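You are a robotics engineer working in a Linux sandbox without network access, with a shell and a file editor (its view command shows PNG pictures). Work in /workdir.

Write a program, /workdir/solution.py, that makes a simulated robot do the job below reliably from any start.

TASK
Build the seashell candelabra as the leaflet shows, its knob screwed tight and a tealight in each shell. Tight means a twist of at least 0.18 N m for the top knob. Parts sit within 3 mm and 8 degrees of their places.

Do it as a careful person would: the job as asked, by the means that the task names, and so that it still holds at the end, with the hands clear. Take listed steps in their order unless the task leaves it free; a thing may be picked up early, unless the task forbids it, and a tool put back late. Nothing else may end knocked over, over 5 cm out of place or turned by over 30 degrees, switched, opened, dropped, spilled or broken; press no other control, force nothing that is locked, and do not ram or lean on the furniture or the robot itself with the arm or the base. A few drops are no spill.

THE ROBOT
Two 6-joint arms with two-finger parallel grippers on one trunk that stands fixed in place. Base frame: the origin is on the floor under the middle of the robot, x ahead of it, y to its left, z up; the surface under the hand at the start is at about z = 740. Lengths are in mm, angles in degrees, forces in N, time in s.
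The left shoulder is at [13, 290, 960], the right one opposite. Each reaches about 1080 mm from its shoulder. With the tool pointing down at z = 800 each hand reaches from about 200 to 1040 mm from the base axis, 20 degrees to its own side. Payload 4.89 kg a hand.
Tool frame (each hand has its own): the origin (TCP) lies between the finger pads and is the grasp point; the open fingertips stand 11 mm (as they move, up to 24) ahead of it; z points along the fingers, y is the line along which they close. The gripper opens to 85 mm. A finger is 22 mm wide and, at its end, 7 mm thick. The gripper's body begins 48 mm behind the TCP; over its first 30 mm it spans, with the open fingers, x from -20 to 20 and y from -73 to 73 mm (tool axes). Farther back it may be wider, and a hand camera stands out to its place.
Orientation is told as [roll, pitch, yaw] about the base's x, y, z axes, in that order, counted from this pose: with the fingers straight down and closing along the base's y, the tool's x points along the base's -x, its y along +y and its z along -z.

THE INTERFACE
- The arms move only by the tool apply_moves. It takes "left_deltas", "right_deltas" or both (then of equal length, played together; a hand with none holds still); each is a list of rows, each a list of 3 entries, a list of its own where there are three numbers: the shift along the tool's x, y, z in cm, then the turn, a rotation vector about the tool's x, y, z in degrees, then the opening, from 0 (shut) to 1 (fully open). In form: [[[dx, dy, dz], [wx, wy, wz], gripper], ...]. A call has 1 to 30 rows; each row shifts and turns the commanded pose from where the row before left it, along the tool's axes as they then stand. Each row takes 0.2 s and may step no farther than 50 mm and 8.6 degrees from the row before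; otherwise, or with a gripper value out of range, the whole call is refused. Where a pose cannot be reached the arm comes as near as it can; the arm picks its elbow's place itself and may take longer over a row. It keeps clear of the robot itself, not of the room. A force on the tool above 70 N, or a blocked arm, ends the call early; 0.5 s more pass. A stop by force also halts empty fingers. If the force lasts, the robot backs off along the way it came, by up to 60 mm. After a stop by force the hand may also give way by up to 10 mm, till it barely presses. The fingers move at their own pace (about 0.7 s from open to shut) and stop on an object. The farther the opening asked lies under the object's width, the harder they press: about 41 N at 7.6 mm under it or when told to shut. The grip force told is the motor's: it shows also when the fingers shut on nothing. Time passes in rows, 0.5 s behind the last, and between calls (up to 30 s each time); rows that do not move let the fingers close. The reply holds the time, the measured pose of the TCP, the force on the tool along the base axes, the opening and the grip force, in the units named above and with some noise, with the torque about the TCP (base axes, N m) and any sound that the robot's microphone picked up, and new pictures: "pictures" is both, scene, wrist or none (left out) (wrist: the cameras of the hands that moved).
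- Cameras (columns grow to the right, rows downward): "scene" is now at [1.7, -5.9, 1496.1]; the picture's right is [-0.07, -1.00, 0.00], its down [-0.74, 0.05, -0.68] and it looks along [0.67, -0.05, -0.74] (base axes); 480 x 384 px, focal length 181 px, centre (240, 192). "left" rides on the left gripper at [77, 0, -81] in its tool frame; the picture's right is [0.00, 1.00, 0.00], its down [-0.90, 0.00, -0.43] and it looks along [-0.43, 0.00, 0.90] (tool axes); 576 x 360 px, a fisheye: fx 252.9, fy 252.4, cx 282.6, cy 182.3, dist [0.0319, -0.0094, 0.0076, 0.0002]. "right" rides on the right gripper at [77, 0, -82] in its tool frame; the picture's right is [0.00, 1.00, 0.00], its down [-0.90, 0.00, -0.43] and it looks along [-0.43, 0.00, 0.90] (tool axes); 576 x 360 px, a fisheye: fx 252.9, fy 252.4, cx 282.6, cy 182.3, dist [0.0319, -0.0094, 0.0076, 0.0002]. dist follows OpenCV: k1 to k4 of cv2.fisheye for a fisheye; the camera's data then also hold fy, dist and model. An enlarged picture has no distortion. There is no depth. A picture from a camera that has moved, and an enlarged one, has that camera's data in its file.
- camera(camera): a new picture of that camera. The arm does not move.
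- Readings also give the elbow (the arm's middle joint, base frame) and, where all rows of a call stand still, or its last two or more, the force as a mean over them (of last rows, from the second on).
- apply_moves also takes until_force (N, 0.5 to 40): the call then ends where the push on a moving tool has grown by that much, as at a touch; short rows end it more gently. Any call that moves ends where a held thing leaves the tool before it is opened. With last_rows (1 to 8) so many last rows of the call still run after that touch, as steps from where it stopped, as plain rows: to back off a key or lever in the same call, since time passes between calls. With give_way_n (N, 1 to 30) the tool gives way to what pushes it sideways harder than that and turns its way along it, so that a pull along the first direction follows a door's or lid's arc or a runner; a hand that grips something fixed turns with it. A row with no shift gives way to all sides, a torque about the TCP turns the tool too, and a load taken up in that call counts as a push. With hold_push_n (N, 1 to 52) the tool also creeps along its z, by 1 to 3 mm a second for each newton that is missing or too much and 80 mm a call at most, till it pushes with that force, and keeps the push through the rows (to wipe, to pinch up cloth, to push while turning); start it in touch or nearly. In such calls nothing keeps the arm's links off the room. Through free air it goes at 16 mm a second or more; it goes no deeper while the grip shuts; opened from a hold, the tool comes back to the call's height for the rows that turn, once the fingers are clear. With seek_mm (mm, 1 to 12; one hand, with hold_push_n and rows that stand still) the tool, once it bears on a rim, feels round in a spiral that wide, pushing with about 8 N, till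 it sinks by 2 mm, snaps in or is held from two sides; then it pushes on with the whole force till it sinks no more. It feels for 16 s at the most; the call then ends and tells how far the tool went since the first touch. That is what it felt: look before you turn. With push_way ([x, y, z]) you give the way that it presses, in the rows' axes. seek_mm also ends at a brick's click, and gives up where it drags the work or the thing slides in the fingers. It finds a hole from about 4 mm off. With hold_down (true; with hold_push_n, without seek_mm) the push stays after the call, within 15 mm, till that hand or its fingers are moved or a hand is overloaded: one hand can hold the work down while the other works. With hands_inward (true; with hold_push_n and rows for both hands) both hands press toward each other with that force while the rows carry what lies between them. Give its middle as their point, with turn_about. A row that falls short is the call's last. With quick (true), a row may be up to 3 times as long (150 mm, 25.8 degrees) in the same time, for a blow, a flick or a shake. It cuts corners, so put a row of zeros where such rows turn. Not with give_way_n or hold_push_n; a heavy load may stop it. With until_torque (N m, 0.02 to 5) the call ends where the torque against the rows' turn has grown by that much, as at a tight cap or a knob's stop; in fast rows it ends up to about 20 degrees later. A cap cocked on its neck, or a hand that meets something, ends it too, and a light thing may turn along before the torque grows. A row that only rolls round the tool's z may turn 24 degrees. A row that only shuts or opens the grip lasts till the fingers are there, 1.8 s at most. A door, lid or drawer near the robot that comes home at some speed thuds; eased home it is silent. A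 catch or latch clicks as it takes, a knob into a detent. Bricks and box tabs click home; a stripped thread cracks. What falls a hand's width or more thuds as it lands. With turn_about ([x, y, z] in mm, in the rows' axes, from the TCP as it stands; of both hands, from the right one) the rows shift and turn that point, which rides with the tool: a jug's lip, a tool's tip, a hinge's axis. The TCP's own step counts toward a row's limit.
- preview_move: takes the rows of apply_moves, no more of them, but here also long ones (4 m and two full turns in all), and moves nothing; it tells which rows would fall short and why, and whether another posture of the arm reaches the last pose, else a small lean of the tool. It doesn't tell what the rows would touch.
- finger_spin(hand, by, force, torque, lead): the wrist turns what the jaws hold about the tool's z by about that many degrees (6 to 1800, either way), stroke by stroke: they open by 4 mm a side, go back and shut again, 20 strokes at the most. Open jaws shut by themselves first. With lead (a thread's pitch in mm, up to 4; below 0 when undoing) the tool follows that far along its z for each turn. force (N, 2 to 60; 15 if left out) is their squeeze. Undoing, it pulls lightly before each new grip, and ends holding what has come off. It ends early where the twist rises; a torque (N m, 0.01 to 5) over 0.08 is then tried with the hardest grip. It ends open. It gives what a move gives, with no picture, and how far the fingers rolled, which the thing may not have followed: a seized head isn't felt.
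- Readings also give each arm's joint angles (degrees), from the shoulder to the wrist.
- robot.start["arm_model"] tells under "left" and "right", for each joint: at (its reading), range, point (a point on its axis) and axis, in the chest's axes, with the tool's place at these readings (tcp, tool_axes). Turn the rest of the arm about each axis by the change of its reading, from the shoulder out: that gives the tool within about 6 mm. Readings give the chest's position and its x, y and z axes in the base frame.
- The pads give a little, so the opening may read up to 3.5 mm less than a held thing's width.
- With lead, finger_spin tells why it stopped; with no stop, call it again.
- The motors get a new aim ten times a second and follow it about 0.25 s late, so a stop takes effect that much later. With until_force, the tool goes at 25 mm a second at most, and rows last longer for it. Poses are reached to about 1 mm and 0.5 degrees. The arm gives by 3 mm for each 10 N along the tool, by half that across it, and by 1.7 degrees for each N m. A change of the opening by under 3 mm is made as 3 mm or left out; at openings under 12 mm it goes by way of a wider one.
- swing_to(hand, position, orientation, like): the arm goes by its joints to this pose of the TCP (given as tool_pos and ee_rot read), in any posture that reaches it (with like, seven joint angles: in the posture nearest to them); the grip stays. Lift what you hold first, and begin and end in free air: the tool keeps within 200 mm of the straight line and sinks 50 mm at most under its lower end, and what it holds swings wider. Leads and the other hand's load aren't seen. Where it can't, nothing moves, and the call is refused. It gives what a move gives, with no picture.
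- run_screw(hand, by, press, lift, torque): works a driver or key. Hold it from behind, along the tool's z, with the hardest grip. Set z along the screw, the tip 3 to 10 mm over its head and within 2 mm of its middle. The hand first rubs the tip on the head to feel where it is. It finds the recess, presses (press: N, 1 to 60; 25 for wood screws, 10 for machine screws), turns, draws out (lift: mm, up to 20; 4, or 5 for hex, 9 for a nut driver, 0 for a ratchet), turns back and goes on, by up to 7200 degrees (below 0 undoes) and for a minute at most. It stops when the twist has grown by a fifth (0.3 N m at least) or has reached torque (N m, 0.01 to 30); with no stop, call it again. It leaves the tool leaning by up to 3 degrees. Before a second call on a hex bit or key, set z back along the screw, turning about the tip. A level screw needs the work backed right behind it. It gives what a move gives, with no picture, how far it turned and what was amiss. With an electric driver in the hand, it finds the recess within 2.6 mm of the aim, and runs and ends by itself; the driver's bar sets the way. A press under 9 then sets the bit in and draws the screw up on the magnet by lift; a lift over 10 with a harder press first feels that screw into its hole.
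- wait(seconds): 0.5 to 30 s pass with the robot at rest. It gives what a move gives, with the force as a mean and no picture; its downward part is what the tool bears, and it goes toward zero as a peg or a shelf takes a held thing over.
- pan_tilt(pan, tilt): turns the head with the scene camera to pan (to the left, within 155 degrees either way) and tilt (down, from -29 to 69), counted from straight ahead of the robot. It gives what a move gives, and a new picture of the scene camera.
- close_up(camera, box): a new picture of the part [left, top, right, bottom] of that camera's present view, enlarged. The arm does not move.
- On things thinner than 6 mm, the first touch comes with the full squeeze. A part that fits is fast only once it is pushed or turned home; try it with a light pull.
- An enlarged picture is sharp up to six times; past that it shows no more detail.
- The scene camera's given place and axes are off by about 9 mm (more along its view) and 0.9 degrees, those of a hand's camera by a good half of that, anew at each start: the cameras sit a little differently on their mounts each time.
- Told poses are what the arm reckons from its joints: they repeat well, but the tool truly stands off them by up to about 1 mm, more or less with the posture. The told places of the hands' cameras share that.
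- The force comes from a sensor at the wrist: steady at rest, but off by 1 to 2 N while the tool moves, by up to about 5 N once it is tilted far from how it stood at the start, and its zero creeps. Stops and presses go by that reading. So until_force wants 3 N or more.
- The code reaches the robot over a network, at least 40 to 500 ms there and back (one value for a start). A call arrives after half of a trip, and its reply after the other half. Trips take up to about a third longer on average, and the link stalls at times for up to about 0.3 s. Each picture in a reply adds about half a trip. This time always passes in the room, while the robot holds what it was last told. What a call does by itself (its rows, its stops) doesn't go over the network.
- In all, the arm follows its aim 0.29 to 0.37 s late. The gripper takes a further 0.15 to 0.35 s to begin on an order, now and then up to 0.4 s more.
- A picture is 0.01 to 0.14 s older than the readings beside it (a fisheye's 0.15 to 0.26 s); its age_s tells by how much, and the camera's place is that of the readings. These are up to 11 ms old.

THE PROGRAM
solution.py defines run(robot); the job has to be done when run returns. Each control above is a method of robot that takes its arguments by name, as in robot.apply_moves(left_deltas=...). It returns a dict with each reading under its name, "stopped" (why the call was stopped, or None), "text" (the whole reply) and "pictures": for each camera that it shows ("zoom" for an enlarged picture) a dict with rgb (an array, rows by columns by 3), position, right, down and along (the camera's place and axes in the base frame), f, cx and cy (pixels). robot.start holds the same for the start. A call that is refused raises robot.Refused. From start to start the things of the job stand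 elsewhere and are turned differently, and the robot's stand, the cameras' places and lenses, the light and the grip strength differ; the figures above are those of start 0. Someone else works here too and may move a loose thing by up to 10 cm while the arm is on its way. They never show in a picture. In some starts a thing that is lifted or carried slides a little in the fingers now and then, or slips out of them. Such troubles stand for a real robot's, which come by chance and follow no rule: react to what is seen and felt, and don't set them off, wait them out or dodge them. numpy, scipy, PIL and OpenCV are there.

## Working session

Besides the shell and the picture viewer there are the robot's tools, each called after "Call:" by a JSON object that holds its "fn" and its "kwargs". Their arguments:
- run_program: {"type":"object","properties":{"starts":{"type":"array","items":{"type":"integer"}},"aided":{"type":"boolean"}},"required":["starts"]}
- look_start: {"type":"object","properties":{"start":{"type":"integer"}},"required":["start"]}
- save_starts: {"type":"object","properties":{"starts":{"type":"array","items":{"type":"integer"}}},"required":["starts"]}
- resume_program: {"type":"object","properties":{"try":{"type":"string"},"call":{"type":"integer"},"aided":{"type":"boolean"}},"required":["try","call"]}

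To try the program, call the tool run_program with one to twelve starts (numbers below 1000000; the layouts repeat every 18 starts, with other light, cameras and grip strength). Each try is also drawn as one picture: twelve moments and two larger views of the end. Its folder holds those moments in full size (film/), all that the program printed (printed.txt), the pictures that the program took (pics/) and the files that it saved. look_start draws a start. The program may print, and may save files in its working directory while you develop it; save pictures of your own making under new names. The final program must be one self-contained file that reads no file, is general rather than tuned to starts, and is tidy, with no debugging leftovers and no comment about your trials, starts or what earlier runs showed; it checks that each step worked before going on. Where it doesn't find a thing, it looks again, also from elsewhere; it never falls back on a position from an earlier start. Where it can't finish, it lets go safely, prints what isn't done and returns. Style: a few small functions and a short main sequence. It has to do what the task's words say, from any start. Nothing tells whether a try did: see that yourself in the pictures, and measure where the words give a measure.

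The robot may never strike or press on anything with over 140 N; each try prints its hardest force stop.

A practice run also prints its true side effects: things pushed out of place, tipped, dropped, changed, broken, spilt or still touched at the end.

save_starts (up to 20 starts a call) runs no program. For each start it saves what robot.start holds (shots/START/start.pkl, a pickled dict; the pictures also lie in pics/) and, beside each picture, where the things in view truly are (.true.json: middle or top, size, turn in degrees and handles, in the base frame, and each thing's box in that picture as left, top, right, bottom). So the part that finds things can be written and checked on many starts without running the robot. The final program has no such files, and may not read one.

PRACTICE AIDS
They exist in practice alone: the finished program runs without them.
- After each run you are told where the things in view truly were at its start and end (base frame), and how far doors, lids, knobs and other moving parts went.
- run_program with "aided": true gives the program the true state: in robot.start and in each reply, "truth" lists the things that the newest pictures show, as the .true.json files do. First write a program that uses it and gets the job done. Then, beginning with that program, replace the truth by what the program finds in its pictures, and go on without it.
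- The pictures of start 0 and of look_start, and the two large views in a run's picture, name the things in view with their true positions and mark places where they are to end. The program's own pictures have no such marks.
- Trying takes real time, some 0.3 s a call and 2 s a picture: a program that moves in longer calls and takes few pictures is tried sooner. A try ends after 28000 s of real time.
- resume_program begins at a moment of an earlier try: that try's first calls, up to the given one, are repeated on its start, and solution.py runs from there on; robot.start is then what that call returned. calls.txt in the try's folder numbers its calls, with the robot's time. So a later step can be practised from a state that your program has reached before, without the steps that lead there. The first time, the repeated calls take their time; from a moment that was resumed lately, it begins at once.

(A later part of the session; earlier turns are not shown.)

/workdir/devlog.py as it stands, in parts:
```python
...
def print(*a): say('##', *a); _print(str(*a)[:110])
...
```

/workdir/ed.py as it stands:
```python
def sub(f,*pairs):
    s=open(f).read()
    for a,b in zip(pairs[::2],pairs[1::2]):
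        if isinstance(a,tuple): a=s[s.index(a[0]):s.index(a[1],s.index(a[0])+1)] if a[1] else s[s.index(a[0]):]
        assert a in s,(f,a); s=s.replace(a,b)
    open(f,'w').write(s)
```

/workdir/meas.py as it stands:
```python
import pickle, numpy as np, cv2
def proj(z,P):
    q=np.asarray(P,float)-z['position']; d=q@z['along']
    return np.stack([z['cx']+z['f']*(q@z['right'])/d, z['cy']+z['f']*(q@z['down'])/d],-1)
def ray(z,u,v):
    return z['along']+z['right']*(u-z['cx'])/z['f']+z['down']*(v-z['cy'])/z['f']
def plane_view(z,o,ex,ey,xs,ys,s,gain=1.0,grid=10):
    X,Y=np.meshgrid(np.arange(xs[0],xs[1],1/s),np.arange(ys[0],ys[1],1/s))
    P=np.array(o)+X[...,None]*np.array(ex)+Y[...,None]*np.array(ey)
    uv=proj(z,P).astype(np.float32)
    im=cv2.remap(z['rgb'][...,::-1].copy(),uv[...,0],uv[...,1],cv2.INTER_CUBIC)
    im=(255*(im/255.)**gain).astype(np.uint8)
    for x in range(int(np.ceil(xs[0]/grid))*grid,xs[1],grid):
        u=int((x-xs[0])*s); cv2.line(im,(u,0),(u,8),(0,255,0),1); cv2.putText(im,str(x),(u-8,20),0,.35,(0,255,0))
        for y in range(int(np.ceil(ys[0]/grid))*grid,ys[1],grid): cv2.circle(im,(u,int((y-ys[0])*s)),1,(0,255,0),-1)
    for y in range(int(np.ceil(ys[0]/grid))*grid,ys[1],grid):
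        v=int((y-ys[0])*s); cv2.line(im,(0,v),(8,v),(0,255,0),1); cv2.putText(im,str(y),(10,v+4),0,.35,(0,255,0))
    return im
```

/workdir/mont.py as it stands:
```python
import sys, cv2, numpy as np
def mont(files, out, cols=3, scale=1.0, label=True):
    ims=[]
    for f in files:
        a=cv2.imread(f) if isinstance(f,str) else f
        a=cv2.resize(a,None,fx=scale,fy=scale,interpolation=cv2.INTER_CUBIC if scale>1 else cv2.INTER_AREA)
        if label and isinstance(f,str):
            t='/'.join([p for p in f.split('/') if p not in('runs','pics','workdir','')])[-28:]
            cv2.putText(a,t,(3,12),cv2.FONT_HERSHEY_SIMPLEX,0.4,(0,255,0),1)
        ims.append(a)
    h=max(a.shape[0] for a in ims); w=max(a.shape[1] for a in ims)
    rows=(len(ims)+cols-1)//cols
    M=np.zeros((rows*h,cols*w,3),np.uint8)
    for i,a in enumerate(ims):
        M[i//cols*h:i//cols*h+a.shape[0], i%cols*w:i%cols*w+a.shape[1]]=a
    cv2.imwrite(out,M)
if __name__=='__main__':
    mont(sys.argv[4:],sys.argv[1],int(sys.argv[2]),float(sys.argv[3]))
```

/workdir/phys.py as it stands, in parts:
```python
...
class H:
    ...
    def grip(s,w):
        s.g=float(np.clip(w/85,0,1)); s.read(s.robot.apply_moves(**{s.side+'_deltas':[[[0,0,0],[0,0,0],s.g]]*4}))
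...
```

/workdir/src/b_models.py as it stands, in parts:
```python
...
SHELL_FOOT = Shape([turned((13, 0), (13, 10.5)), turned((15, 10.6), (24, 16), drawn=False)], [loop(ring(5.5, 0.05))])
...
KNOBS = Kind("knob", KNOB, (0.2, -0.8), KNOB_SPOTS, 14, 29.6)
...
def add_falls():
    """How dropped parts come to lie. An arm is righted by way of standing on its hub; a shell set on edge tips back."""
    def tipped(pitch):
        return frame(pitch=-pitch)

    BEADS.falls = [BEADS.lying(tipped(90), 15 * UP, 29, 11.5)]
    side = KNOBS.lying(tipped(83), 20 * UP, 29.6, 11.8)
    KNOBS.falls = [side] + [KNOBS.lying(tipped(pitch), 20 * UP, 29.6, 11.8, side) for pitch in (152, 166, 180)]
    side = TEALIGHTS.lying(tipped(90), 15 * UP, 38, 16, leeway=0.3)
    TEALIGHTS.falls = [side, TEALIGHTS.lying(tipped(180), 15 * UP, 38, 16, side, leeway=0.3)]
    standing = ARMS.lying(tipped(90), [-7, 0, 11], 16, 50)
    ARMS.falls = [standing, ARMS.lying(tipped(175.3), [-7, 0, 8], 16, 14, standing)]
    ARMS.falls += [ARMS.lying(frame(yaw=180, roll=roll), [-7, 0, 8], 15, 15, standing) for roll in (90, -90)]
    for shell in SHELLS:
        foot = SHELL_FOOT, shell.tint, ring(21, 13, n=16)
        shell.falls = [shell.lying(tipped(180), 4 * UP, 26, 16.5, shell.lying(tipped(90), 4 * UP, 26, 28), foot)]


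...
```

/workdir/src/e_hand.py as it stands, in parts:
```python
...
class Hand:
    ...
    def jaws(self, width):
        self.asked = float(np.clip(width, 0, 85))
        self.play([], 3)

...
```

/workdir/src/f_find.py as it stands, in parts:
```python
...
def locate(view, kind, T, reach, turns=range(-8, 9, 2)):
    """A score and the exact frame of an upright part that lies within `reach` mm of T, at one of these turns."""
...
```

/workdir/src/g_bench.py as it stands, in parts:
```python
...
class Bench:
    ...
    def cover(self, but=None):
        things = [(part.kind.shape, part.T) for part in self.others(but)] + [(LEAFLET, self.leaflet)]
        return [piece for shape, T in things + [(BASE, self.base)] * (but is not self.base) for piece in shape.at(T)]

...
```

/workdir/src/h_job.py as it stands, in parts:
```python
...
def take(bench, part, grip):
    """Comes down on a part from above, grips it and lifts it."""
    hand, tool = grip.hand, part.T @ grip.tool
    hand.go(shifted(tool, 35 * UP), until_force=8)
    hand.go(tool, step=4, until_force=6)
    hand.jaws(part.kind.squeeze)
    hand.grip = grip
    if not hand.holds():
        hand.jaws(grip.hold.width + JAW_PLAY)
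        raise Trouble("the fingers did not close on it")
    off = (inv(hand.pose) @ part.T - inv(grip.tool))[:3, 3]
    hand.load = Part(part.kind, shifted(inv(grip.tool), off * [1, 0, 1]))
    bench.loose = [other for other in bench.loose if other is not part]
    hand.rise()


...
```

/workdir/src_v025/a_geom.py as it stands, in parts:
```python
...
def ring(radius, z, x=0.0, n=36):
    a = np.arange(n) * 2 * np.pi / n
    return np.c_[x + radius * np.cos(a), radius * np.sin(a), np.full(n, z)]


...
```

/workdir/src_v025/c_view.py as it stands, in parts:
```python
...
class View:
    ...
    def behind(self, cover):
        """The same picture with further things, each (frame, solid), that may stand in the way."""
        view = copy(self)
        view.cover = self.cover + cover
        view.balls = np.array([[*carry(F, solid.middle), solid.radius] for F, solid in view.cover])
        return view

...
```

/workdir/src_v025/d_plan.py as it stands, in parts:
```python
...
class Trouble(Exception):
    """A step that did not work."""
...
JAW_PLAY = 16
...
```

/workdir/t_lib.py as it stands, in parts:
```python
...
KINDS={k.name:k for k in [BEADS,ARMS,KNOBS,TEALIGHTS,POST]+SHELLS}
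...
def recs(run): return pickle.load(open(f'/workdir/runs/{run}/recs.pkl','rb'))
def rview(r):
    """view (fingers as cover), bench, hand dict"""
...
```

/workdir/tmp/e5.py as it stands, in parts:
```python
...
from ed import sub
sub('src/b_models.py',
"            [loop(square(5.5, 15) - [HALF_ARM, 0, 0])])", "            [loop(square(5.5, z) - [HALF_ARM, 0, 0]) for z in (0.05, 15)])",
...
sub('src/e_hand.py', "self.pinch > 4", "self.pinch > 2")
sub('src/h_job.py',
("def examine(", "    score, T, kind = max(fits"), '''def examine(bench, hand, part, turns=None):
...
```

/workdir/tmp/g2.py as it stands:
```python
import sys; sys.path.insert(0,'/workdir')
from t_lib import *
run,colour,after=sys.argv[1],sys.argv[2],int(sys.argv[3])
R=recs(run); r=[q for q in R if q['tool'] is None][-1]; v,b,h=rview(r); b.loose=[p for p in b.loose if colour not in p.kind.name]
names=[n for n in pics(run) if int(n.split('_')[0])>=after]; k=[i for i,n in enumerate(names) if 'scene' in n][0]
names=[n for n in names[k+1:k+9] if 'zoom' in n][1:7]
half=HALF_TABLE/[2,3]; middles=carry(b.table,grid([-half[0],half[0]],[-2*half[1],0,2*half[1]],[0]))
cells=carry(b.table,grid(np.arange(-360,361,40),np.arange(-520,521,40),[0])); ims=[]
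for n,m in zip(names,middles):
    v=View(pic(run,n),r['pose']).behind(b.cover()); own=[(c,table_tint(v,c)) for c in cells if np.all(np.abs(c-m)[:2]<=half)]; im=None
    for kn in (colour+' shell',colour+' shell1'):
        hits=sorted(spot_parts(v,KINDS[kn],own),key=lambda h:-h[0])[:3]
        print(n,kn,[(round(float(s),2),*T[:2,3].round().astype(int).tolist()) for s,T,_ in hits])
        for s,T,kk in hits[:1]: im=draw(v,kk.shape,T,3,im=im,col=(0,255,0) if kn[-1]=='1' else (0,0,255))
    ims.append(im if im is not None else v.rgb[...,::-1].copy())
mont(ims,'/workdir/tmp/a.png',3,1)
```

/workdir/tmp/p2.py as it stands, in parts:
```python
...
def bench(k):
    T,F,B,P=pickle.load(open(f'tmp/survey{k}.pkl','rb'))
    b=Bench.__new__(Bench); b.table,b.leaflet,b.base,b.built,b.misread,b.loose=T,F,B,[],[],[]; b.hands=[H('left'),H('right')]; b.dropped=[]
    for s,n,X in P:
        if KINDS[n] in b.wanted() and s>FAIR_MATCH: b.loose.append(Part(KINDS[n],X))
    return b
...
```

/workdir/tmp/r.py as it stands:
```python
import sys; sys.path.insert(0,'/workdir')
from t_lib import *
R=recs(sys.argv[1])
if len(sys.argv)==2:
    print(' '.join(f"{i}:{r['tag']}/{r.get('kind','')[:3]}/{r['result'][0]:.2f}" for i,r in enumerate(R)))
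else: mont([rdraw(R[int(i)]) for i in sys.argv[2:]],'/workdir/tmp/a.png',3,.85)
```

Call:
{"fn": "run_program", "kwargs": {"starts": [418,421,423,426,428,430], "aided": true}}

```text
start 418: the program ran to its end; ended at 363 s after 129 calls; force stops 0; side effects: none; picture: runs/027_start418/film.png
truly, at the start (base frame, mm): candelabra base middle [616.0, -110.0, 826.0], turned -90.0 degrees; spacer bead middle [405.0, 199.0, 750.0], turned 142.0 degrees; driftwood arm middle [398.0, -99.0, 751.0], turned -128.0 degrees; shell dish middle [708.0, -236.0, 750.0], turned -106.0 degrees; tealight middle [765.0, -450.0, 748.0], turned -126.0 degrees; spacer bead middle [496.0, 333.0, 750.0], turned 52.0 degrees; driftwood arm middle [582.0, 61.0, 751.0], turned 71.0 degrees; shell dish middle [524.0, -399.0, 750.0], turned -154.0 degrees; tealight middle [559.0, -299.0, 748.0], turned 97.0 degrees; spacer bead middle [712.0, 7.0, 750.0], turned -172.0 degrees; driftwood arm middle [837.0, 187.0, 751.0], turned 148.0 degrees; shell dish middle [645.0, -382.0, 750.0], turned 18.0 degrees; tealight middle [724.0, -334.0, 748.0], turned 88.0 degrees; spacer bead middle [451.0, 138.0, 750.0], turned -15.0 degrees; driftwood arm middle [778.0, 327.0, 751.0], turned 17.0 degrees; shell dish middle [601.0, -507.0, 750.0], turned 42.0 degrees
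truly, at the end (base frame, mm): candelabra base middle [616.0, -110.0, 826.0], turned -90.0 degrees; spacer bead middle [405.0, 199.0, 750.0], turned 142.0 degrees; driftwood arm middle [398.0, -99.0, 751.0], turned -128.0 degrees; shell dish middle [708.0, -236.0, 750.0], turned -106.0 degrees; tealight middle [765.0, -450.0, 748.0], turned -126.0 degrees; spacer bead middle [496.0, 333.0, 750.0], turned 52.0 degrees; driftwood arm middle [582.0, 61.0, 751.0], turned 71.0 degrees; shell dish middle [524.0, -399.0, 750.0], turned -154.0 degrees; tealight middle [559.0, -299.0, 748.0], turned 97.0 degrees; spacer bead middle [712.0, 7.0, 750.0], turned -172.0 degrees; driftwood arm middle [837.0, 187.0, 751.0], turned 148.0 degrees; shell dish middle [643.0, -382.0, 750.0], turned 12.0 degrees; tealight middle [724.0, -334.0, 748.0], turned 88.0 degrees; spacer bead middle [451.0, 138.0, 750.0], turned -15.0 degrees; driftwood arm middle [778.0, 327.0, 751.0], turned 17.0 degrees; shell dish middle [676.0, -387.0, 760.0], turned 48.0 degrees
Traceback (most recent call last):
  File "solution.py", line 1510, in run
    try: _run(Spy(robot)); say('END built', len(DEV['bench'].built))
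         ~~~~^^^^^^^^^^^^
  File "solution.py", line 1549, in _run
    else: print('FAILED', kind.name, lay)
          ~~~~~^^^^^^^^^^^^^^^^^^^^^^^^^^
  File "solution.py", line 1446, in print
    def print(*a): say('##', *a); _print(str(*a)[:110])
                                         ~~~^^^^
TypeError: str() argument 'errors' must be str, not list

start 421: the program ran to its end; ended at 170 s after 65 calls; force stops 0; side effects: none; picture: runs/027_start421/film.png
truly, at the start (base frame, mm): candelabra base middle [394.0, -36.0, 826.0], turned 91.0 degrees; spacer bead middle [601.0, 203.0, 750.0], turned -52.0 degrees; driftwood arm middle [705.0, 203.0, 751.0], turned 63.0 degrees; shell dish middle [408.0, -179.0, 750.0], turned -100.0 degrees; tealight middle [869.0, -455.0, 748.0], turned 82.0 degrees; spacer bead middle [731.0, 401.0, 750.0], turned -39.0 degrees; driftwood arm middle [560.0, 331.0, 751.0], turned 140.0 degrees; shell dish middle [729.0, -410.0, 750.0], turned 175.0 degrees; tealight middle [549.0, -474.0, 748.0], turned -152.0 degrees; spacer bead middle [627.0, 88.0, 750.0], turned 46.0 degrees; driftwood arm middle [669.0, -104.0, 751.0], turned -47.0 degrees; shell dish middle [915.0, -334.0, 750.0], turned -179.0 degrees; tealight middle [559.0, -240.0, 748.0], turned -170.0 degrees; spacer bead middle [523.0, 119.0, 750.0], turned -109.0 degrees; driftwood arm middle [724.0, 326.0, 751.0], turned -11.0 degrees; shell dish middle [435.0, -313.0, 750.0], turned 154.0 degrees
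truly, at the end (base frame, mm): candelabra base middle [394.0, -36.0, 826.0], turned 91.0 degrees; spacer bead middle [601.0, 203.0, 750.0], turned -52.0 degrees; driftwood arm middle [705.0, 203.0, 751.0], turned 63.0 degrees; shell dish middle [408.0, -179.0, 750.0], turned -100.0 degrees; tealight middle [869.0, -455.0, 748.0], turned 82.0 degrees; spacer bead middle [731.0, 401.0, 750.0], turned -39.0 degrees; driftwood arm middle [560.0, 331.0, 751.0], turned 140.0 degrees; shell dish middle [729.0, -410.0, 750.0], turned 175.0 degrees; tealight middle [549.0, -474.0, 748.0], turned -152.0 degrees; spacer bead middle [627.0, 88.0, 750.0], turned 46.0 degrees; driftwood arm middle [669.0, -104.0, 751.0], turned -47.0 degrees; shell dish middle [915.0, -334.0, 750.0], turned -179.0 degrees; tealight middle [559.0, -240.0, 748.0], turned -170.0 degrees; spacer bead middle [523.0, 119.0, 750.0], turned -109.0 degrees; driftwood arm middle [724.0, 326.0, 751.0], turned -11.0 degrees; shell dish middle [660.0, -241.0, 750.0], turned 180.0 degrees
Traceback (most recent call last):
  File "solution.py", line 1510, in run
    try: _run(Spy(robot)); say('END built', len(DEV['bench'].built))
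         ~~~~^^^^^^^^^^^^
  File "solution.py", line 1547, in _run
    bench.park(); robot.camera(camera='scene'); print('OK', kind.name, lay, attempt, truth_of(kind, spot)); break
                                                ~~~~~^^^^^^^^^^^^^^^^^^^^^^^^^^^^^^^^^^^^^^^^^^^^^^^^^^^^^
  File "solution.py", line 1446, in print
    def print(*a): say('##', *a); _print(str(*a)[:110])
                                         ~~~^^^^
TypeError: str expected at most 3 arguments, got 5

start 423: the program ran to its end; ended at 176 s after 63 calls; force stops 0; side effects: none; picture: runs/027_start423/film.png
truly, at the start (base frame, mm): candelabra base middle [654.0, -16.0, 826.0], turned 176.0 degrees; spacer bead middle [664.0, 379.0, 750.0], turned 32.0 degrees; driftwood arm middle [416.0, 190.0, 751.0], turned 79.0 degrees; shell dish middle [723.0, -186.0, 750.0], turned -16.0 degrees; tealight middle [495.0, -148.0, 748.0], turned -9.0 degrees; spacer bead middle [598.0, 296.0, 750.0], turned -68.0 degrees; driftwood arm middle [552.0, 201.0, 751.0], turned 91.0 degrees; shell dish middle [469.0, 74.0, 750.0], turned 173.0 degrees; tealight middle [616.0, -424.0, 748.0], turned 132.0 degrees; spacer bead middle [538.0, 108.0, 750.0], turned 163.0 degrees; driftwood arm middle [843.0, 285.0, 751.0], turned 112.0 degrees; shell dish middle [449.0, -320.0, 750.0], turned -151.0 degrees; tealight middle [611.0, -338.0, 748.0], turned -106.0 degrees; spacer bead middle [714.0, 206.0, 750.0], turned -131.0 degrees; driftwood arm middle [744.0, 118.0, 751.0], turned -22.0 degrees; shell dish middle [470.0, -18.0, 750.0], turned -130.0 degrees
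truly, at the end (base frame, mm): candelabra base middle [654.0, -16.0, 826.0], turned 176.0 degrees; spacer bead middle [664.0, 379.0, 750.0], turned 32.0 degrees; driftwood arm middle [416.0, 190.0, 751.0], turned 79.0 degrees; shell dish middle [723.0, -186.0, 750.0], turned -16.0 degrees; tealight middle [495.0, -151.0, 748.0], turned -9.0 degrees; spacer bead middle [598.0, 296.0, 750.0], turned -68.0 degrees; driftwood arm middle [552.0, 201.0, 751.0], turned 91.0 degrees; shell dish middle [469.0, 74.0, 750.0], turned 173.0 degrees; tealight middle [616.0, -424.0, 748.0], turned 132.0 degrees; spacer bead middle [538.0, 108.0, 750.0], turned 163.0 degrees; driftwood arm middle [843.0, 285.0, 751.0], turned 112.0 degrees; shell dish middle [449.0, -320.0, 750.0], turned -151.0 degrees; tealight middle [611.0, -338.0, 748.0], turned -106.0 degrees; spacer bead middle [714.0, 206.0, 750.0], turned -131.0 degrees; driftwood arm middle [744.0, 118.0, 751.0], turned -22.0 degrees; shell dish middle [578.0, -240.0, 750.0], turned -179.0 degrees
Traceback (most recent call last):
  File "solution.py", line 1510, in run
    try: _run(Spy(robot)); say('END built', len(DEV['bench'].built))
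         ~~~~^^^^^^^^^^^^
  File "solution.py", line 1547, in _run
    bench.park(); robot.camera(camera='scene'); print('OK', kind.name, lay, attempt, truth_of(kind, spot)); break
                                                ~~~~~^^^^^^^^^^^^^^^^^^^^^^^^^^^^^^^^^^^^^^^^^^^^^^^^^^^^^
  File "solution.py", line 1446, in print
    def print(*a): say('##', *a); _print(str(*a)[:110])
                                         ~~~^^^^
TypeError: str expected at most 3 arguments, got 5

start 426: the program ran to its end; ended at 179 s after 64 calls; force stops 0; side effects: none; picture: runs/027_start426/film.png
truly, at the start (base frame, mm): candelabra base middle [742.0, -121.0, 826.0], turned 164.0 degrees; spacer bead middle [701.0, 488.0, 750.0], turned -11.0 degrees; driftwood arm middle [514.0, 145.0, 751.0], turned -23.0 degrees; shell dish middle [621.0, -321.0, 750.0], turned 82.0 degrees; tealight middle [611.0, -499.0, 748.0], turned -65.0 degrees; spacer bead middle [771.0, 212.0, 750.0], turned 179.0 degrees; driftwood arm middle [557.0, 298.0, 751.0], turned -134.0 degrees; shell dish middle [467.0, -56.0, 750.0], turned -55.0 degrees; tealight middle [659.0, -436.0, 748.0], turned -94.0 degrees; spacer bead middle [709.0, 235.0, 750.0], turned 155.0 degrees; driftwood arm middle [755.0, 307.0, 751.0], turned -168.0 degrees; shell dish middle [588.0, 51.0, 750.0], turned 113.0 degrees; tealight middle [797.0, -342.0, 748.0], turned -145.0 degrees; driftwood arm middle [938.0, 360.0, 751.0], turned -49.0 degrees; shell dish middle [981.0, -280.0, 750.0], turned -80.0 degrees; tealight middle [942.0, -390.0, 748.0], turned -70.0 degrees
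truly, at the end (base frame, mm): candelabra base middle [742.0, -121.0, 826.0], turned 164.0 degrees; spacer bead middle [701.0, 488.0, 750.0], turned -11.0 degrees; driftwood arm middle [514.0, 145.0, 751.0], turned -23.0 degrees; shell dish middle [621.0, -321.0, 750.0], turned 82.0 degrees; tealight middle [611.0, -499.0, 748.0], turned -65.0 degrees; spacer bead middle [771.0, 212.0, 750.0], turned 179.0 degrees; driftwood arm middle [557.0, 298.0, 751.0], turned -134.0 degrees; shell dish middle [467.0, -56.0, 750.0], turned -55.0 degrees; tealight middle [659.0, -436.0, 748.0], turned -94.0 degrees; spacer bead middle [709.0, 235.0, 750.0], turned 155.0 degrees; driftwood arm middle [755.0, 307.0, 751.0], turned -168.0 degrees; shell dish middle [588.0, 51.0, 750.0], turned 113.0 degrees; tealight middle [797.0, -342.0, 748.0], turned -145.0 degrees; spacer bead middle [900.0, 258.0, 750.0], turned 163.0 degrees; driftwood arm middle [938.0, 360.0, 751.0], turned -49.0 degrees; shell dish middle [542.0, -156.0, 750.0], turned 91.0 degrees
Traceback (most recent call last):
  File "solution.py", line 1510, in run
    try: _run(Spy(robot)); say('END built', len(DEV['bench'].built))
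         ~~~~^^^^^^^^^^^^
  File "solution.py", line 1547, in _run
    bench.park(); robot.camera(camera='scene'); print('OK', kind.name, lay, attempt, truth_of(kind, spot)); break
                                                ~~~~~^^^^^^^^^^^^^^^^^^^^^^^^^^^^^^^^^^^^^^^^^^^^^^^^^^^^^
  File "solution.py", line 1446, in print
    def print(*a): say('##', *a); _print(str(*a)[:110])
                                         ~~~^^^^
TypeError: str expected at most 3 arguments, got 5

start 428: the program ran to its end; ended at 249 s after 96 calls; force stops 0; side effects: none; picture: runs/027_start428/film.png
truly, at the start (base frame, mm): candelabra base middle [783.0, -1.0, 826.0], turned -91.0 degrees; spacer bead middle [737.0, 235.0, 750.0], turned 50.0 degrees; driftwood arm middle [931.0, 383.0, 751.0], turned -3.0 degrees; shell dish middle [799.0, -153.0, 750.0], turned 20.0 degrees; tealight middle [545.0, -223.0, 748.0], turned -106.0 degrees; spacer bead middle [695.0, 298.0, 750.0], turned 50.0 degrees; driftwood arm middle [564.0, 134.0, 751.0], turned 159.0 degrees; shell dish middle [538.0, -20.0, 750.0], turned -134.0 degrees; tealight middle [666.0, -103.0, 748.0], turned 135.0 degrees; spacer bead middle [547.0, 258.0, 750.0], turned 147.0 degrees; driftwood arm middle [709.0, 393.0, 751.0], turned 42.0 degrees; shell dish middle [963.0, -314.0, 750.0], turned 116.0 degrees; tealight middle [871.0, -366.0, 748.0], turned -66.0 degrees; spacer bead middle [857.0, 290.0, 750.0], turned 21.0 degrees; driftwood arm middle [933.0, 489.0, 751.0], turned 15.0 degrees; shell dish middle [735.0, -337.0, 750.0], turned -98.0 degrees
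truly, at the end (base frame, mm): candelabra base middle [783.0, -1.0, 826.0], turned -91.0 degrees; spacer bead middle [737.0, 235.0, 750.0], turned 50.0 degrees; driftwood arm middle [931.0, 383.0, 751.0], turned -3.0 degrees; shell dish middle [799.0, -153.0, 750.0], turned 20.0 degrees; tealight middle [545.0, -223.0, 748.0], turned -106.0 degrees; spacer bead middle [695.0, 298.0, 750.0], turned 50.0 degrees; driftwood arm middle [564.0, 134.0, 751.0], turned 159.0 degrees; shell dish middle [538.0, -20.0, 750.0], turned -134.0 degrees; tealight middle [666.0, -103.0, 748.0], turned 135.0 degrees; spacer bead middle [547.0, 258.0, 750.0], turned 147.0 degrees; driftwood arm middle [709.0, 393.0, 751.0], turned 42.0 degrees; shell dish middle [963.0, -314.0, 750.0], turned 116.0 degrees; tealight middle [871.0, -366.0, 748.0], turned -66.0 degrees; spacer bead middle [857.0, 290.0, 750.0], turned 21.0 degrees; driftwood arm middle [933.0, 489.0, 751.0], turned 15.0 degrees; shell dish middle [653.0, -244.0, 750.0], turned 169.0 degrees
Traceback (most recent call last):
  File "solution.py", line 1510, in run
    try: _run(Spy(robot)); say('END built', len(DEV['bench'].built))
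         ~~~~^^^^^^^^^^^^
  File "solution.py", line 1549, in _run
    else: print('FAILED', kind.name, lay)
          ~~~~~^^^^^^^^^^^^^^^^^^^^^^^^^^
  File "solution.py", line 1446, in print
    def print(*a): say('##', *a); _print(str(*a)[:110])
                                         ~~~^^^^
TypeError: str() argument 'errors' must be str, not list

start 430: the program ran to its end; ended at 292 s after 104 calls; force stops 0; side effects: none; picture: runs/027_start430/film.png
truly, at the start (base frame, mm): candelabra base middle [462.0, -15.0, 826.0], turned 108.0 degrees; spacer bead middle [659.0, 395.0, 750.0], turned -21.0 degrees; driftwood arm middle [656.0, 150.0, 751.0], turned 8.0 degrees; shell dish middle [372.0, -191.0, 750.0], turned -123.0 degrees; tealight middle [535.0, -404.0, 748.0], turned -33.0 degrees; spacer bead middle [593.0, 207.0, 750.0], turned -172.0 degrees; driftwood arm middle [490.0, 435.0, 751.0], turned 34.0 degrees; shell dish middle [469.0, -201.0, 750.0], turned -10.0 degrees; tealight middle [677.0, -153.0, 748.0], turned 159.0 degrees; driftwood arm middle [720.0, 303.0, 751.0], turned -131.0 degrees; shell dish middle [630.0, -285.0, 750.0], turned -120.0 degrees; tealight middle [725.0, -461.0, 748.0], turned 86.0 degrees; spacer bead middle [626.0, 95.0, 750.0], turned -1.0 degrees; driftwood arm middle [471.0, 143.0, 751.0], turned -145.0 degrees; shell dish middle [725.0, -378.0, 750.0], turned -151.0 degrees; tealight middle [349.0, -395.0, 748.0], turned -170.0 degrees
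truly, at the end (base frame, mm): candelabra base middle [558.0, -35.0, 826.0], turned 108.0 degrees; spacer bead middle [659.0, 395.0, 750.0], turned -21.0 degrees; driftwood arm middle [656.0, 150.0, 751.0], turned 8.0 degrees; shell dish middle [372.0, -191.0, 750.0], turned -123.0 degrees; tealight middle [535.0, -404.0, 748.0], turned -33.0 degrees; spacer bead middle [593.0, 207.0, 750.0], turned -172.0 degrees; driftwood arm middle [490.0, 435.0, 751.0], turned 34.0 degrees; shell dish middle [469.0, -201.0, 750.0], turned -10.0 degrees; tealight middle [677.0, -153.0, 748.0], turned 159.0 degrees; driftwood arm middle [720.0, 303.0, 751.0], turned -131.0 degrees; shell dish middle [624.0, -287.0, 750.0], turned -125.0 degrees; tealight middle [725.0, -461.0, 748.0], turned 86.0 degrees; spacer bead middle [626.0, 95.0, 750.0], turned -1.0 degrees; driftwood arm middle [471.0, 143.0, 751.0], turned -145.0 degrees; shell dish middle [665.0, -279.0, 754.0], turned -116.0 degrees; tealight middle [349.0, -395.0, 748.0], turned -170.0 degrees
cal: the hand's camera does not show the base where it was
Traceback (most recent call last):
  File "solution.py", line 1510, in run
    try: _run(Spy(robot)); say('END built', len(DEV['bench'].built))
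         ~~~~^^^^^^^^^^^^
  File "solution.py", line 1549, in _run
    else: print('FAILED', kind.name, lay)
          ~~~~~^^^^^^^^^^^^^^^^^^^^^^^^^^
  File "solution.py", line 1446, in print
    def print(*a): say('##', *a); _print(str(*a)[:110])
                                         ~~~^^^^
TypeError: str() argument 'errors' must be str, not list
```

```bash
cd /workdir; sed -i 's/^def print(\*a): say.*/def print(*a): say("##", *a); _print(" ".join(map(str, a))[:110])/' devlog.py; for k in 418 421 423 426 428 430; do echo "== $k"; awk '/have /{f=1} f' runs/027_start$k/log.txt | grep -v "base 0\|survey" | cut -c1-170 | head -34; done
```

```text
== 418
[ 103| 202] have [] [(643, -382, 750, 0)]
[ 165| 251] step 0 white shell1 at [ 414.6 -396.8] left (0, 0) tilt 40 cost 2.0 
[ 174| 258]   locate white shell 0.17 d [-20.9 -10.5   0. ] -89.0 | err [-130.2  -10.6    0. ] yaw 65 tilt 0
[ 174| 259]   locate white shell 0.18 d [-19.1 -14.8   0. ] -116.8 | err [-129.5  -14.6    0. ] yaw 37 tilt 0
[ 174| 259]   locate white shell1 0.15 d [-21.  -15.9   0. ] -0.0 | err [-128.   -13.7    0. ] yaw 154 tilt 0
[ 174| 259]   locate white shell1 0.15 d [-21.  -15.9   0. ] -0.0 | err [-128.   -13.7    0. ] yaw 154 tilt 0
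[ 174| 259] ## white shell it does not lie where it was seen
[ 180| 289] have [] [(643, -382, 750, 0)]
[ 249| 347]   locate white shell 0.18 d [20.8  2.2  0. ] 96.2 | err [-195.9  393.     0. ] yaw 152 tilt 0
[ 249| 347]   locate white shell1 0.07 d [  4.8 -18.2   0. ] 0.0 | err [-212.1  369.2    0. ] yaw 56 tilt 0
[ 249| 347]   locate white shell1 0.07 d [  4.8 -18.2   0. ] 0.0 | err [-212.1  369.2    0. ] yaw 56 tilt 0
[ 249| 347] ## white shell it does not lie where it was seen
[ 255| 373] have [] [(643, -382, 750, 0)]
[ 279| 389] step 0 white shell1 at [718.4 -85.8] left (0, 345) tilt 0 cost 3.9 restage [ 460. -240.]
[ 288| 395]   locate white shell 0.21 d [-21.   -1.7   0. ] 56.3 | err [ -9.3 150.4   0. ] yaw 162 tilt 0
[ 288| 395]   locate white shell 0.27 d [-21.4  -2.2   0. ] -99.2 | err [-11.3 145.7   0. ] yaw 7 tilt 0
[ 288| 395]   locate white shell1 0.16 d [-15.4  10.9   0. ] -0.0 | err [ -2.6 161.1   0. ] yaw 106 tilt 0
[ 288| 395]   locate white shell1 0.16 d [-15.4  10.9   0. ] -0.0 | err [ -2.6 161.1   0. ] yaw 106 tilt 0
[ 288| 395] ## white shell it does not lie where it was seen
[ 293| 421] have [] [(643, -382, 750, 0)]
[ 362| 476]   locate white shell 0.17 d [21.3  2.7  0. ] 36.9 | err [-198.   393.6    0. ] yaw 173 tilt 0
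[ 362| 476]   locate white shell1 0.07 d [  8.4 -18.4   0. ] -0.0 | err [-209.7  371.5    0. ] yaw 136 tilt 0
[ 362| 476]   locate white shell1 0.07 d [  8.4 -18.4   0. ] -0.0 | err [-209.7  371.5    0. ] yaw 136 tilt 0
[ 362| 476] ## white shell it does not lie where it was seen
[ 362| 476] ## FAILED white shell [(643, -382, 750, 0)]
== 421
[ 106| 203] have [('white shell', 358, -263)] [(359, -263, 750, 0)]
[ 134| 223]   locate white shell 0.70 d [ 0.5 -1.5  0. ] 1.0 | err [0.1 0.3 0. ] yaw -0 tilt 0
[ 134| 223]   locate white shell1 0.21 d [ -3.7 -21.    0. ] 0.0 | err [ -4.  -19.2   0. ] yaw -1 tilt 0
[ 134| 223]   locate white shell1 0.21 d [ -3.7 -21.    0. ] 0.0 | err [ -4.  -19.2   0. ] yaw -1 tilt 0
[ 134| 224] step 0 white shell at [ 358.8 -265. ] left (0, 180) tilt 0 cost 0.7 
[ 141| 229]   locate white shell 0.80 d [0.1 0.2 0. ] -0.0 | err [0.3 0.5 0. ] yaw -0 tilt 0
[ 141| 229]   locate white shell1 0.27 d [ 8.8 13.6  0. ] -0.0 | err [ 8.9 13.8  0. ] yaw -0 tilt 0
[ 141| 229]   locate white shell1 0.27 d [ 8.8 13.6  0. ] -0.0 | err [ 8.9 13.8  0. ] yaw -0 tilt 0
[ 151| 237]   took, opening 56.4 pinch 36.2
[ 161| 248]   ease side [-0.1 -0.8] 3.5 0.6[0,0,1]!
[ 170| 255] ## OK white shell [(359, -263, 750, 0)] 0 [(660, -241, 750, 0)]
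== 423
[ 109| 199] have [('white shell', 435, -124)] [(434, -122, 750, 0)]
[ 138| 218]   locate white shell 0.58 d [-1.3 -0.6  0. ] -2.8 | err [-0.2 -0.3  0. ] yaw 0 tilt 0
[ 138| 218]   locate white shell1 0.25 d [  5.5 -17.5   0. ] 0.0 | err [  6.5 -17.3   0. ] yaw 3 tilt 0
[ 138| 218]   locate white shell1 0.25 d [  5.5 -17.5   0. ] 0.0 | err [  6.5 -17.3   0. ] yaw 3 tilt 0
[ 138| 218] step 0 white shell at [ 434.1 -124.6] left (0, 180) tilt 0 cost 3.8 
[ 144| 223]   locate white shell 0.74 d [-0.3  0.5  0. ] -1.0 | err [-0.5  0.1  0. ] yaw -1 tilt 0
[ 144| 223]   locate white shell1 0.25 d [ 1.5 18.3  0. ] -0.0 | err [ 1.3 17.9  0. ] yaw 0 tilt 0
[ 144| 223]   locate white shell1 0.25 d [ 1.5 18.3  0. ] -0.0 | err [ 1.3 17.9  0. ] yaw 0 tilt 0
[ 156| 233]   took, opening 56.4 pinch 30.6
[ 166| 244]   ease side [ 0.4 -0.3] 3.0 -0.1[0,0,2]!
[ 175| 251] ## OK white shell [(434, -122, 750, 0)] 0 [(578, -240, 750, 0)]
== 426
[ 114| 203] have [('white shell', 766, -258)] [(764, -255, 750, 0)]
[ 143| 222]   locate white shell 0.73 d [-0.1  1.5  0. ] -0.5 | err [ 0.1 -1.   0. ] yaw 0 tilt 0
[ 143| 222]   locate white shell1 0.18 d [  5.9 -12.8   0. ] 0.0 | err [  6.1 -15.3   0. ] yaw 1 tilt 0
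[ 143| 222]   locate white shell1 0.18 d [  5.9 -12.8   0. ] 0.0 | err [  6.1 -15.3   0. ] yaw 1 tilt 0
[ 143| 222] step 0 white shell at [ 766.3 -256.5] right (2.5, 270) tilt 30 cost 4.3 
[ 150| 227]   locate white shell 0.79 d [-0.7 -0.   0. ] -0.3 | err [-0.6 -1.   0. ] yaw 0 tilt 0
[ 150| 227]   locate white shell1 0.21 d [ 9.4 -7.6  0. ] 0.0 | err [ 9.5 -8.7  0. ] yaw 0 tilt 0
[ 150| 227]   locate white shell1 0.21 d [ 9.4 -7.6  0. ] 0.0 | err [ 9.5 -8.7  0. ] yaw 0 tilt 0
[ 161| 236]   took, opening 54.1 pinch 32.0
[ 171| 247]   ease side [0.6 0.3] 3.3 0.0[0,0,2]!
[ 178| 254] ## OK white shell [(764, -255, 750, 0)] 0 [(542, -156, 750, 0)]
== 428
[  97| 175] have [('white shell1', 705, 137)] [(653, -244, 750, 179)]
[  97| 177] step 0 white shell1 at [704.5 137. ] left (0, 0) tilt 40 cost 2.0 
[ 123| 194]   locate white shell 0.34 d [-4.  10.9  0. ] 89.6 | err [162.5 170.2   0. ] yaw -136 tilt 0
[ 123| 195]   locate white shell 0.34 d [-9.   8.4  0. ] -115.2 | err [156.6 163.3   0. ] yaw 19 tilt 0
[ 123| 195]   locate white shell1 0.56 d [3.4 1.8 0. ] -0.0 | err [172.2 158.8   0. ] yaw 134 tilt 0
[ 123| 195]   locate white shell1 0.56 d [3.4 1.8 0. ] -0.0 | err [172.2 158.8   0. ] yaw 134 tilt 0
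[ 133| 203] ## white shell the fingers did not close on it
[ 139| 229] have [('white shell1', 708, 139)] [(653, -244, 750, 179)]
[ 139| 229] step 0 white shell1 at [707.9 138.8] left (0, 0) tilt 40 cost 2.0 
[ 161| 243]   locate white shell 0.30 d [-4.4 11.3  0. ] 71.6 | err [166.3 172.2   0. ] yaw -154 tilt 0
[ 161| 243]   locate white shell 0.30 d [-11.    9.3   0. ] -156.1 | err [156.8 167.2   0. ] yaw -22 tilt 0
[ 161| 243]   locate white shell1 0.53 d [-0.2 -1.   0. ] 0.0 | err [172.  157.8   0. ] yaw 134 tilt 0
[ 161| 243]   locate white shell1 0.53 d [-0.2 -1.   0. ] 0.0 | err [172.  157.8   0. ] yaw 134 tilt 0
[ 171| 250] ## white shell the fingers did not close on it
[ 177| 279] have [('white shell1', 708, 138)] [(653, -244, 750, 179)]
[ 177| 280] step 0 white shell1 at [707.7 137.8] left (0, 0) tilt 40 cost 2.0 
[ 200| 294]   locate white shell 0.31 d [-10.6   9.9   0. ] 89.6 | err [159.2 169.9   0. ] yaw -136 tilt 0
[ 200| 295]   locate white shell 0.34 d [-10.7   9.    0. ] -154.5 | err [156.9 165.7   0. ] yaw -20 tilt 0
[ 200| 295]   locate white shell1 0.54 d [-1.5  0.4  0. ] 0.0 | err [170.5 158.1   0. ] yaw 134 tilt 0
[ 200| 295]   locate white shell1 0.54 d [-1.5  0.4  0. ] 0.0 | err [170.5 158.1   0. ] yaw 134 tilt 0
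[ 210| 302] ## white shell the fingers did not close on it
[ 216| 328] have [('white shell1', 706, 138)] [(653, -244, 750, 179)]
[ 216| 328] step 0 white shell1 at [706.2 138.1] left (0, 0) tilt 40 cost 2.0 
[ 239| 341]   locate white shell 0.34 d [-9.1 10.   0. ] 88.1 | err [159.2 170.4   0. ] yaw -138 tilt 0
[ 239| 342]   locate white shell 0.35 d [-9.1  9.1  0. ] -154.7 | err [157.1 166.3   0. ] yaw -21 tilt 0
[ 239| 342]   locate white shell1 0.53 d [ 1.4 -0.4  0. ] 0.0 | err [171.9 157.8   0. ] yaw 134 tilt 0
[ 239| 342]   locate white shell1 0.53 d [ 1.4 -0.4  0. ] 0.0 | err [171.9 157.8   0. ] yaw 134 tilt 0
[ 249| 349] ## white shell the fingers did not close on it
[ 249| 349] ## FAILED white shell [(653, -244, 750, 179)]
== 430
[ 127| 216] have [] [(665, -279, 754, 19)]
[ 162| 240]   locate white shell 0.59 d [-1.8  1.8  0. ] -94.8 | err [1.5 0.9 8. ] yaw 1 tilt 19
[ 162| 240]   locate white shell1 0.18 d [-4.2 17.8  0. ] -0.0 | err [ 2.2 18.2  8. ] yaw 96 tilt 19
[ 162| 240]   locate white shell1 0.18 d [-4.2 17.8  0. ] -0.0 | err [ 2.2 18.2  8. ] yaw 96 tilt 19
[ 162| 240] step 0 white shell at [ 667.5 -276. ] right (0, 140) tilt 0 cost 4.2 
[ 167| 244]   locate white shell 0.44 d [3.4 1.  0. ] -5.6 | err [4.7 2.  8. ] yaw -4 tilt 19
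[ 167| 244]   locate white shell1 0.25 d [11.4  2.5  0. ] -0.0 | err [12.9  3.4  8. ] yaw 1 tilt 19
[ 167| 244]   locate white shell1 0.25 d [11.4  2.5  0. ] -0.0 | err [12.9  3.4  8. ] yaw 1 tilt 19
[ 167| 244] ## white shell it does not lie where it was seen
[ 171| 275] have [] [(665, -279, 754, 19)]
[ 202| 296]   locate white shell 0.63 d [-2.5  2.2  0. ] -97.2 | err [1.7 1.4 8. ] yaw -1 tilt 19
[ 202| 296]   locate white shell1 0.15 d [-5.5 18.   0. ] 0.0 | err [ 1.9 18.4  8. ] yaw 96 tilt 19
[ 202| 296]   locate white shell1 0.15 d [-5.5 18.   0. ] 0.0 | err [ 1.9 18.4  8. ] yaw 96 tilt 19
[ 202| 296] step 0 white shell at [ 667.7 -275.6] right (0, 140) tilt 0 cost 4.2 
[ 206| 300]   locate white shell 0.44 d [2.5 1.4 0. ] -9.1 | err [3.9 3.  8. ] yaw -10 tilt 19
[ 206| 300]   locate white shell1 0.25 d [-0.3 21.2  0. ] -0.0 | err [ 1.4 22.6  8. ] yaw -1 tilt 19
[ 206| 300]   locate white shell1 0.25 d [-0.3 21.2  0. ] -0.0 | err [ 1.4 22.6  8. ] yaw -1 tilt 19
[ 206| 300] ## white shell it does not lie where it was seen
[ 210| 330] have [] [(665, -279, 754, 19)]
[ 238| 347] step 0 white shell1 at [660.5  14. ] left (0, 225) tilt 40 cost 3.5 
[ 248| 354]   locate white shell 0.25 d [11.9 -6.7  0. ] 11.1 | err [  9.6 286.7   8. ] yaw 127 tilt 19
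[ 248| 355]   locate white shell 0.23 d [12.6 10.5  0. ] 149.6 | err [202.  226.7   0. ] yaw 160 tilt 0
[ 248| 355]   locate white shell1 0.17 d [-21.  -17.4   0. ] -0.0 | err [172.7 197.5   0. ] yaw 10 tilt 0
[ 248| 355]   locate white shell1 0.17 d [-21.  -17.4   0. ] -0.0 | err [172.7 197.5   0. ] yaw 10 tilt 0
[ 248| 355] ## white shell it does not lie where it was seen
[ 255| 383] have [] [(665, -279, 754, 19)]
[ 281| 399] step 0 white shell1 at [656.9  15.8] left (0, 225) tilt 40 cost 4.4 
[ 292| 406]   locate white shell 0.25 d [13.9 11.9  0. ] -58.4 | err [203.  226.7   0. ] yaw -48 tilt 0
[ 292| 407]   locate white shell 0.25 d [14.   8.6  0. ] 142.1 | err [200.1 226.7   0. ] yaw 152 tilt 0
[ 292| 407]   locate white shell1 0.19 d [-19.6 -13.6   0. ] -0.0 | err [170.6 203.2   0. ] yaw 10 tilt 0
[ 292| 407]   locate white shell1 0.19 d [-19.6 -13.6   0. ] -0.0 | err [170.6 203.2   0. ] yaw 10 tilt 0
[ 292| 407] ## white shell it does not lie where it was seen
[ 292| 407] ## FAILED white shell [(665, -279, 754, 19)]
```

```bash
cd /workdir && for r in 024 025 026 027; do echo "== $r"; ls -ld --time-style=+%H:%M runs/${r}_start*/film.png | awk '{print $6}' | tr '\n' ' '; echo; for d in runs/${r}_start*; do tail -1 $d/log.txt | cut -c1-12 | tr '\n' ' '; done; echo; done; python3 tmp/r.py 027_start428 | tr ' ' '\n' | grep whi | tr '\n' ' '
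```

```text
== 024
00:00 00:00 00:00 00:00 00:00 00:00 
[1433|1940]  [1339|1856]  [1396|1906]  [1585|2192]  [1431|1912]  [1678|2435]  
== 025
00:00 00:00 00:00 00:00 00:00 00:00 00:00 00:00 00:00 00:00 00:00 00:00 
[1073|1635]  [ 924|1480]  [ 989|1549]  [1059|1663]  [1037|1588]  [1468|2089]  [ 942|1514]  [ 975|1502]  [ 927|1480]  [ 942|1478]  [1096|1676]  [ 953|1542]  
== 026
00:00 00:00 00:00 00:00 00:00 00:00 00:00 00:00 
[1185|2736]  [4061|7443]  [1839|3129]  [1642|3033]  [1303|3982]  [1526|3134]  [2730|4221]  [1480|4744]  
== 027
00:00 00:00 00:00 00:00 00:00 00:00 
[ 362| 476]  [ 170| 255]  [ 175| 251]  [ 178| 254]  [ 249| 349]  [ 292| 407]  
3:locate/whi/0.69 4:locate/whi/0.78 5:locate/whi/0.34 6:locate/whi/0.34 7:locate/whi/0.56 8:locate/whi/0.56 9:locate/whi/0.30 10:locate/whi/0.30 11:locate/whi/0.53 12:locate/whi/0.53 13:locate/whi/0.31 14:locate/whi/0.34 15:locate/whi/0.54 16:locate/whi/0.54 17:locate/whi/0.34 18:locate/whi/0.35 19:locate/whi/0.53 20:locate/whi/0.53 
```

```bash
cd /workdir && python3 - <<'E'
from ed import sub
sub('src/b_models.py',"foot = SHELL_FOOT, shell.tint, ring(21, 13, n=16)","foot = SHELL_FOOT, KNOBS.tint, np.vstack([ring(9, 0, n=12), ring(12, 5, n=12)])")
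sub('src/h_job.py','''        hand.jaws(grip.hold.width + JAW_PLAY)
        raise Trouble("the fingers did not close on it")''','''        hand.jaws(grip.hold.width + JAW_PLAY)
        bench.misread.append(part)
        raise Trouble("the fingers did not close on it")''')
E
cat > tmp/g3.py <<'E'
import sys; sys.path.insert(0,'/workdir')
from t_lib import *
for run,ids in (('026_start402',(124,127,131,135,138,142)),('026_start404',(119,122,127,132)),('027_start428',(3,4,7,11))):
    R=recs(run)
    for i in ids:
        r=R[i]; v,b,h=rview(r); v=v.behind(b.cover(r['T'])); k=KINDS[r['kind'].rstrip('1')+'1']
        s,T=locate(v,k,r['T'],20); print(run,i,round(s,2),T[:2,3])
E
python3 tmp/g3.py; python3 tmp/g2.py 026_start410 purple 468 | grep 474;  python3 tmp/g2.py 025_start311 white 400 | grep shell1; python3 tmp/r.py 027_start428 7
```

```text
026_start402 124 0.17 [493.45 -62.89]
026_start402 127 0.73 [493.81 -62.94]
026_start402 131 0.8 [493.6  -62.55]
026_start402 135 0.13 [495.58 -60.84]
026_start402 138 0.71 [494.   -63.09]
026_start402 142 0.82 [493.76 -62.79]
026_start404 119 0.08 [486.85 -65.62]
026_start404 122 0.68 [493.88 -72.41]
026_start404 127 0.79 [493.13 -71.84]
026_start404 132 0.8 [493.43 -72.43]
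027_start428 3 0.07 [ 746.55 -349.08]
027_start428 4 0.08 [ 743.96 -348.79]
027_start428 7 0.67 [708.26 137.5 ]
027_start428 11 0.64 [707.71 137.76]
474_zoom purple shell [(0.69, 815, -100), (0.49, 814, -104), (0.45, 809, -98)]
474_zoom purple shell1 [(0.68, 831, -102)]
414_zoom white shell1 []
415_zoom white shell1 [(0.82, 574, -188), (0.81, 574, -188)]
416_zoom white shell1 []
417_zoom white shell1 []
418_zoom white shell1 []
419_zoom white shell1 []
```

View /workdir/tmp/a.png

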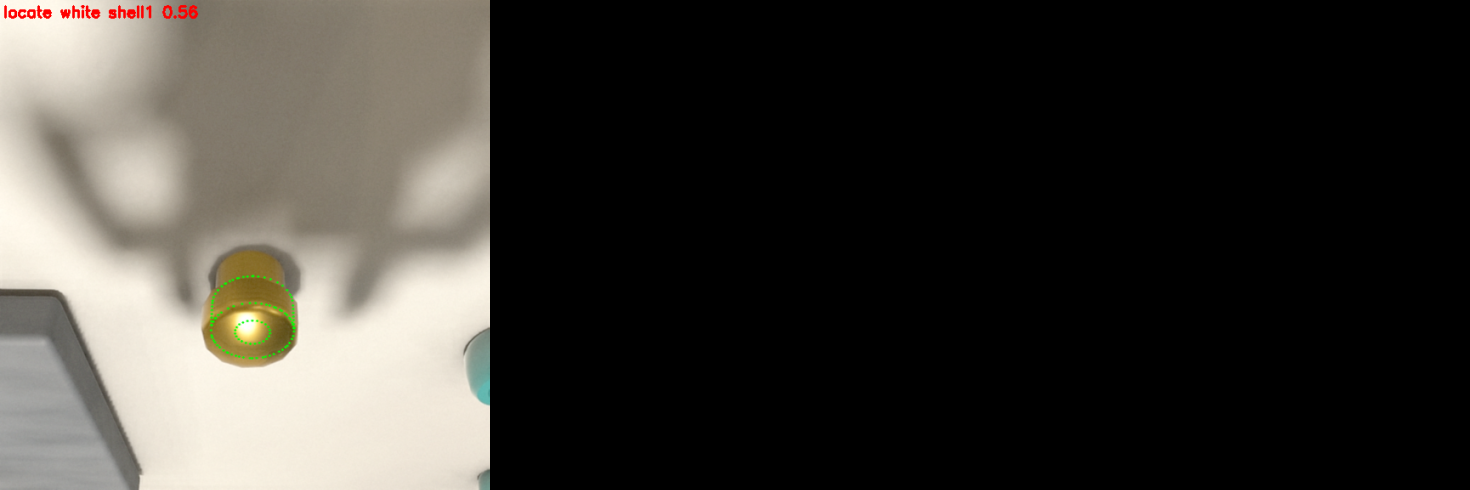

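```bash
cd /workdir && grep "survey" runs/027_start4*/log.txt | cut -c1-120 | awk -F: '!s[$1]++ || /428/'; python3 - <<'E'
import sys; sys.path.insert(0,'/workdir')
from t_lib import *
R=recs('027_start428')
for i in (3,7): print([(n,T[:2,3].round()) for n,T in R[i]['loose'] if 'knob' in n or 'white' in n])
E
ls runs/027_start428/pics | grep png | tr '\n' ' '
```

```text
runs/027_start418/log.txt:[  42| 106] survey: missing []
runs/027_start421/log.txt:[  42| 104] survey: missing []
runs/027_start423/log.txt:[  49| 108] survey: missing []
runs/027_start426/log.txt:[  47| 106] survey: missing []
runs/027_start428/log.txt:[  43| 102] survey: missing []
runs/027_start428/log.txt:[  97| 175] survey: missing []
runs/027_start428/log.txt:[ 139| 229] survey: missing []
runs/027_start428/log.txt:[ 177| 279] survey: missing []
runs/027_start428/log.txt:[ 216| 328] survey: missing []
runs/027_start430/log.txt:[  72| 121] survey: missing []
[('knob', array([699., 137.])), ('white shell', array([ 739., -336.]))]
[('knob', array([ 651., -242.])), ('white shell1', array([705., 137.]))]
000_left.png 000_right.png 000_scene.png 006_scene.png 007_scene.png 008_zoom.png 011_zoom.png 013_zoom.png 016_zoom.png 020_zoom.png 022_zoom.png 025_zoom.png 027_zoom.png 028_scene.png 029_zoom.png 030_zoom.png 031_zoom.png 032_zoom.png 033_zoom.png 034_zoom.png 035_zoom.png 038_zoom.png 040_zoom.png 052_scene.png 053_zoom.png 054_zoom.png 055_zoom.png 056_zoom.png 057_zoom.png 058_zoom.png 061_zoom.png 070_zoom.png 071_zoom.png 072_zoom.png 073_zoom.png 074_zoom.png 075_zoom.png 078_zoom.png 086_zoom.png 087_zoom.png 088_zoom.png 089_zoom.png 090_zoom.png 091_zoom.png 094_zoom.png 102_zoom.png 103_zoom.png 104_zoom.png 105_zoom.png 106_zoom.png 107_zoom.png 110_zoom.png 
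```

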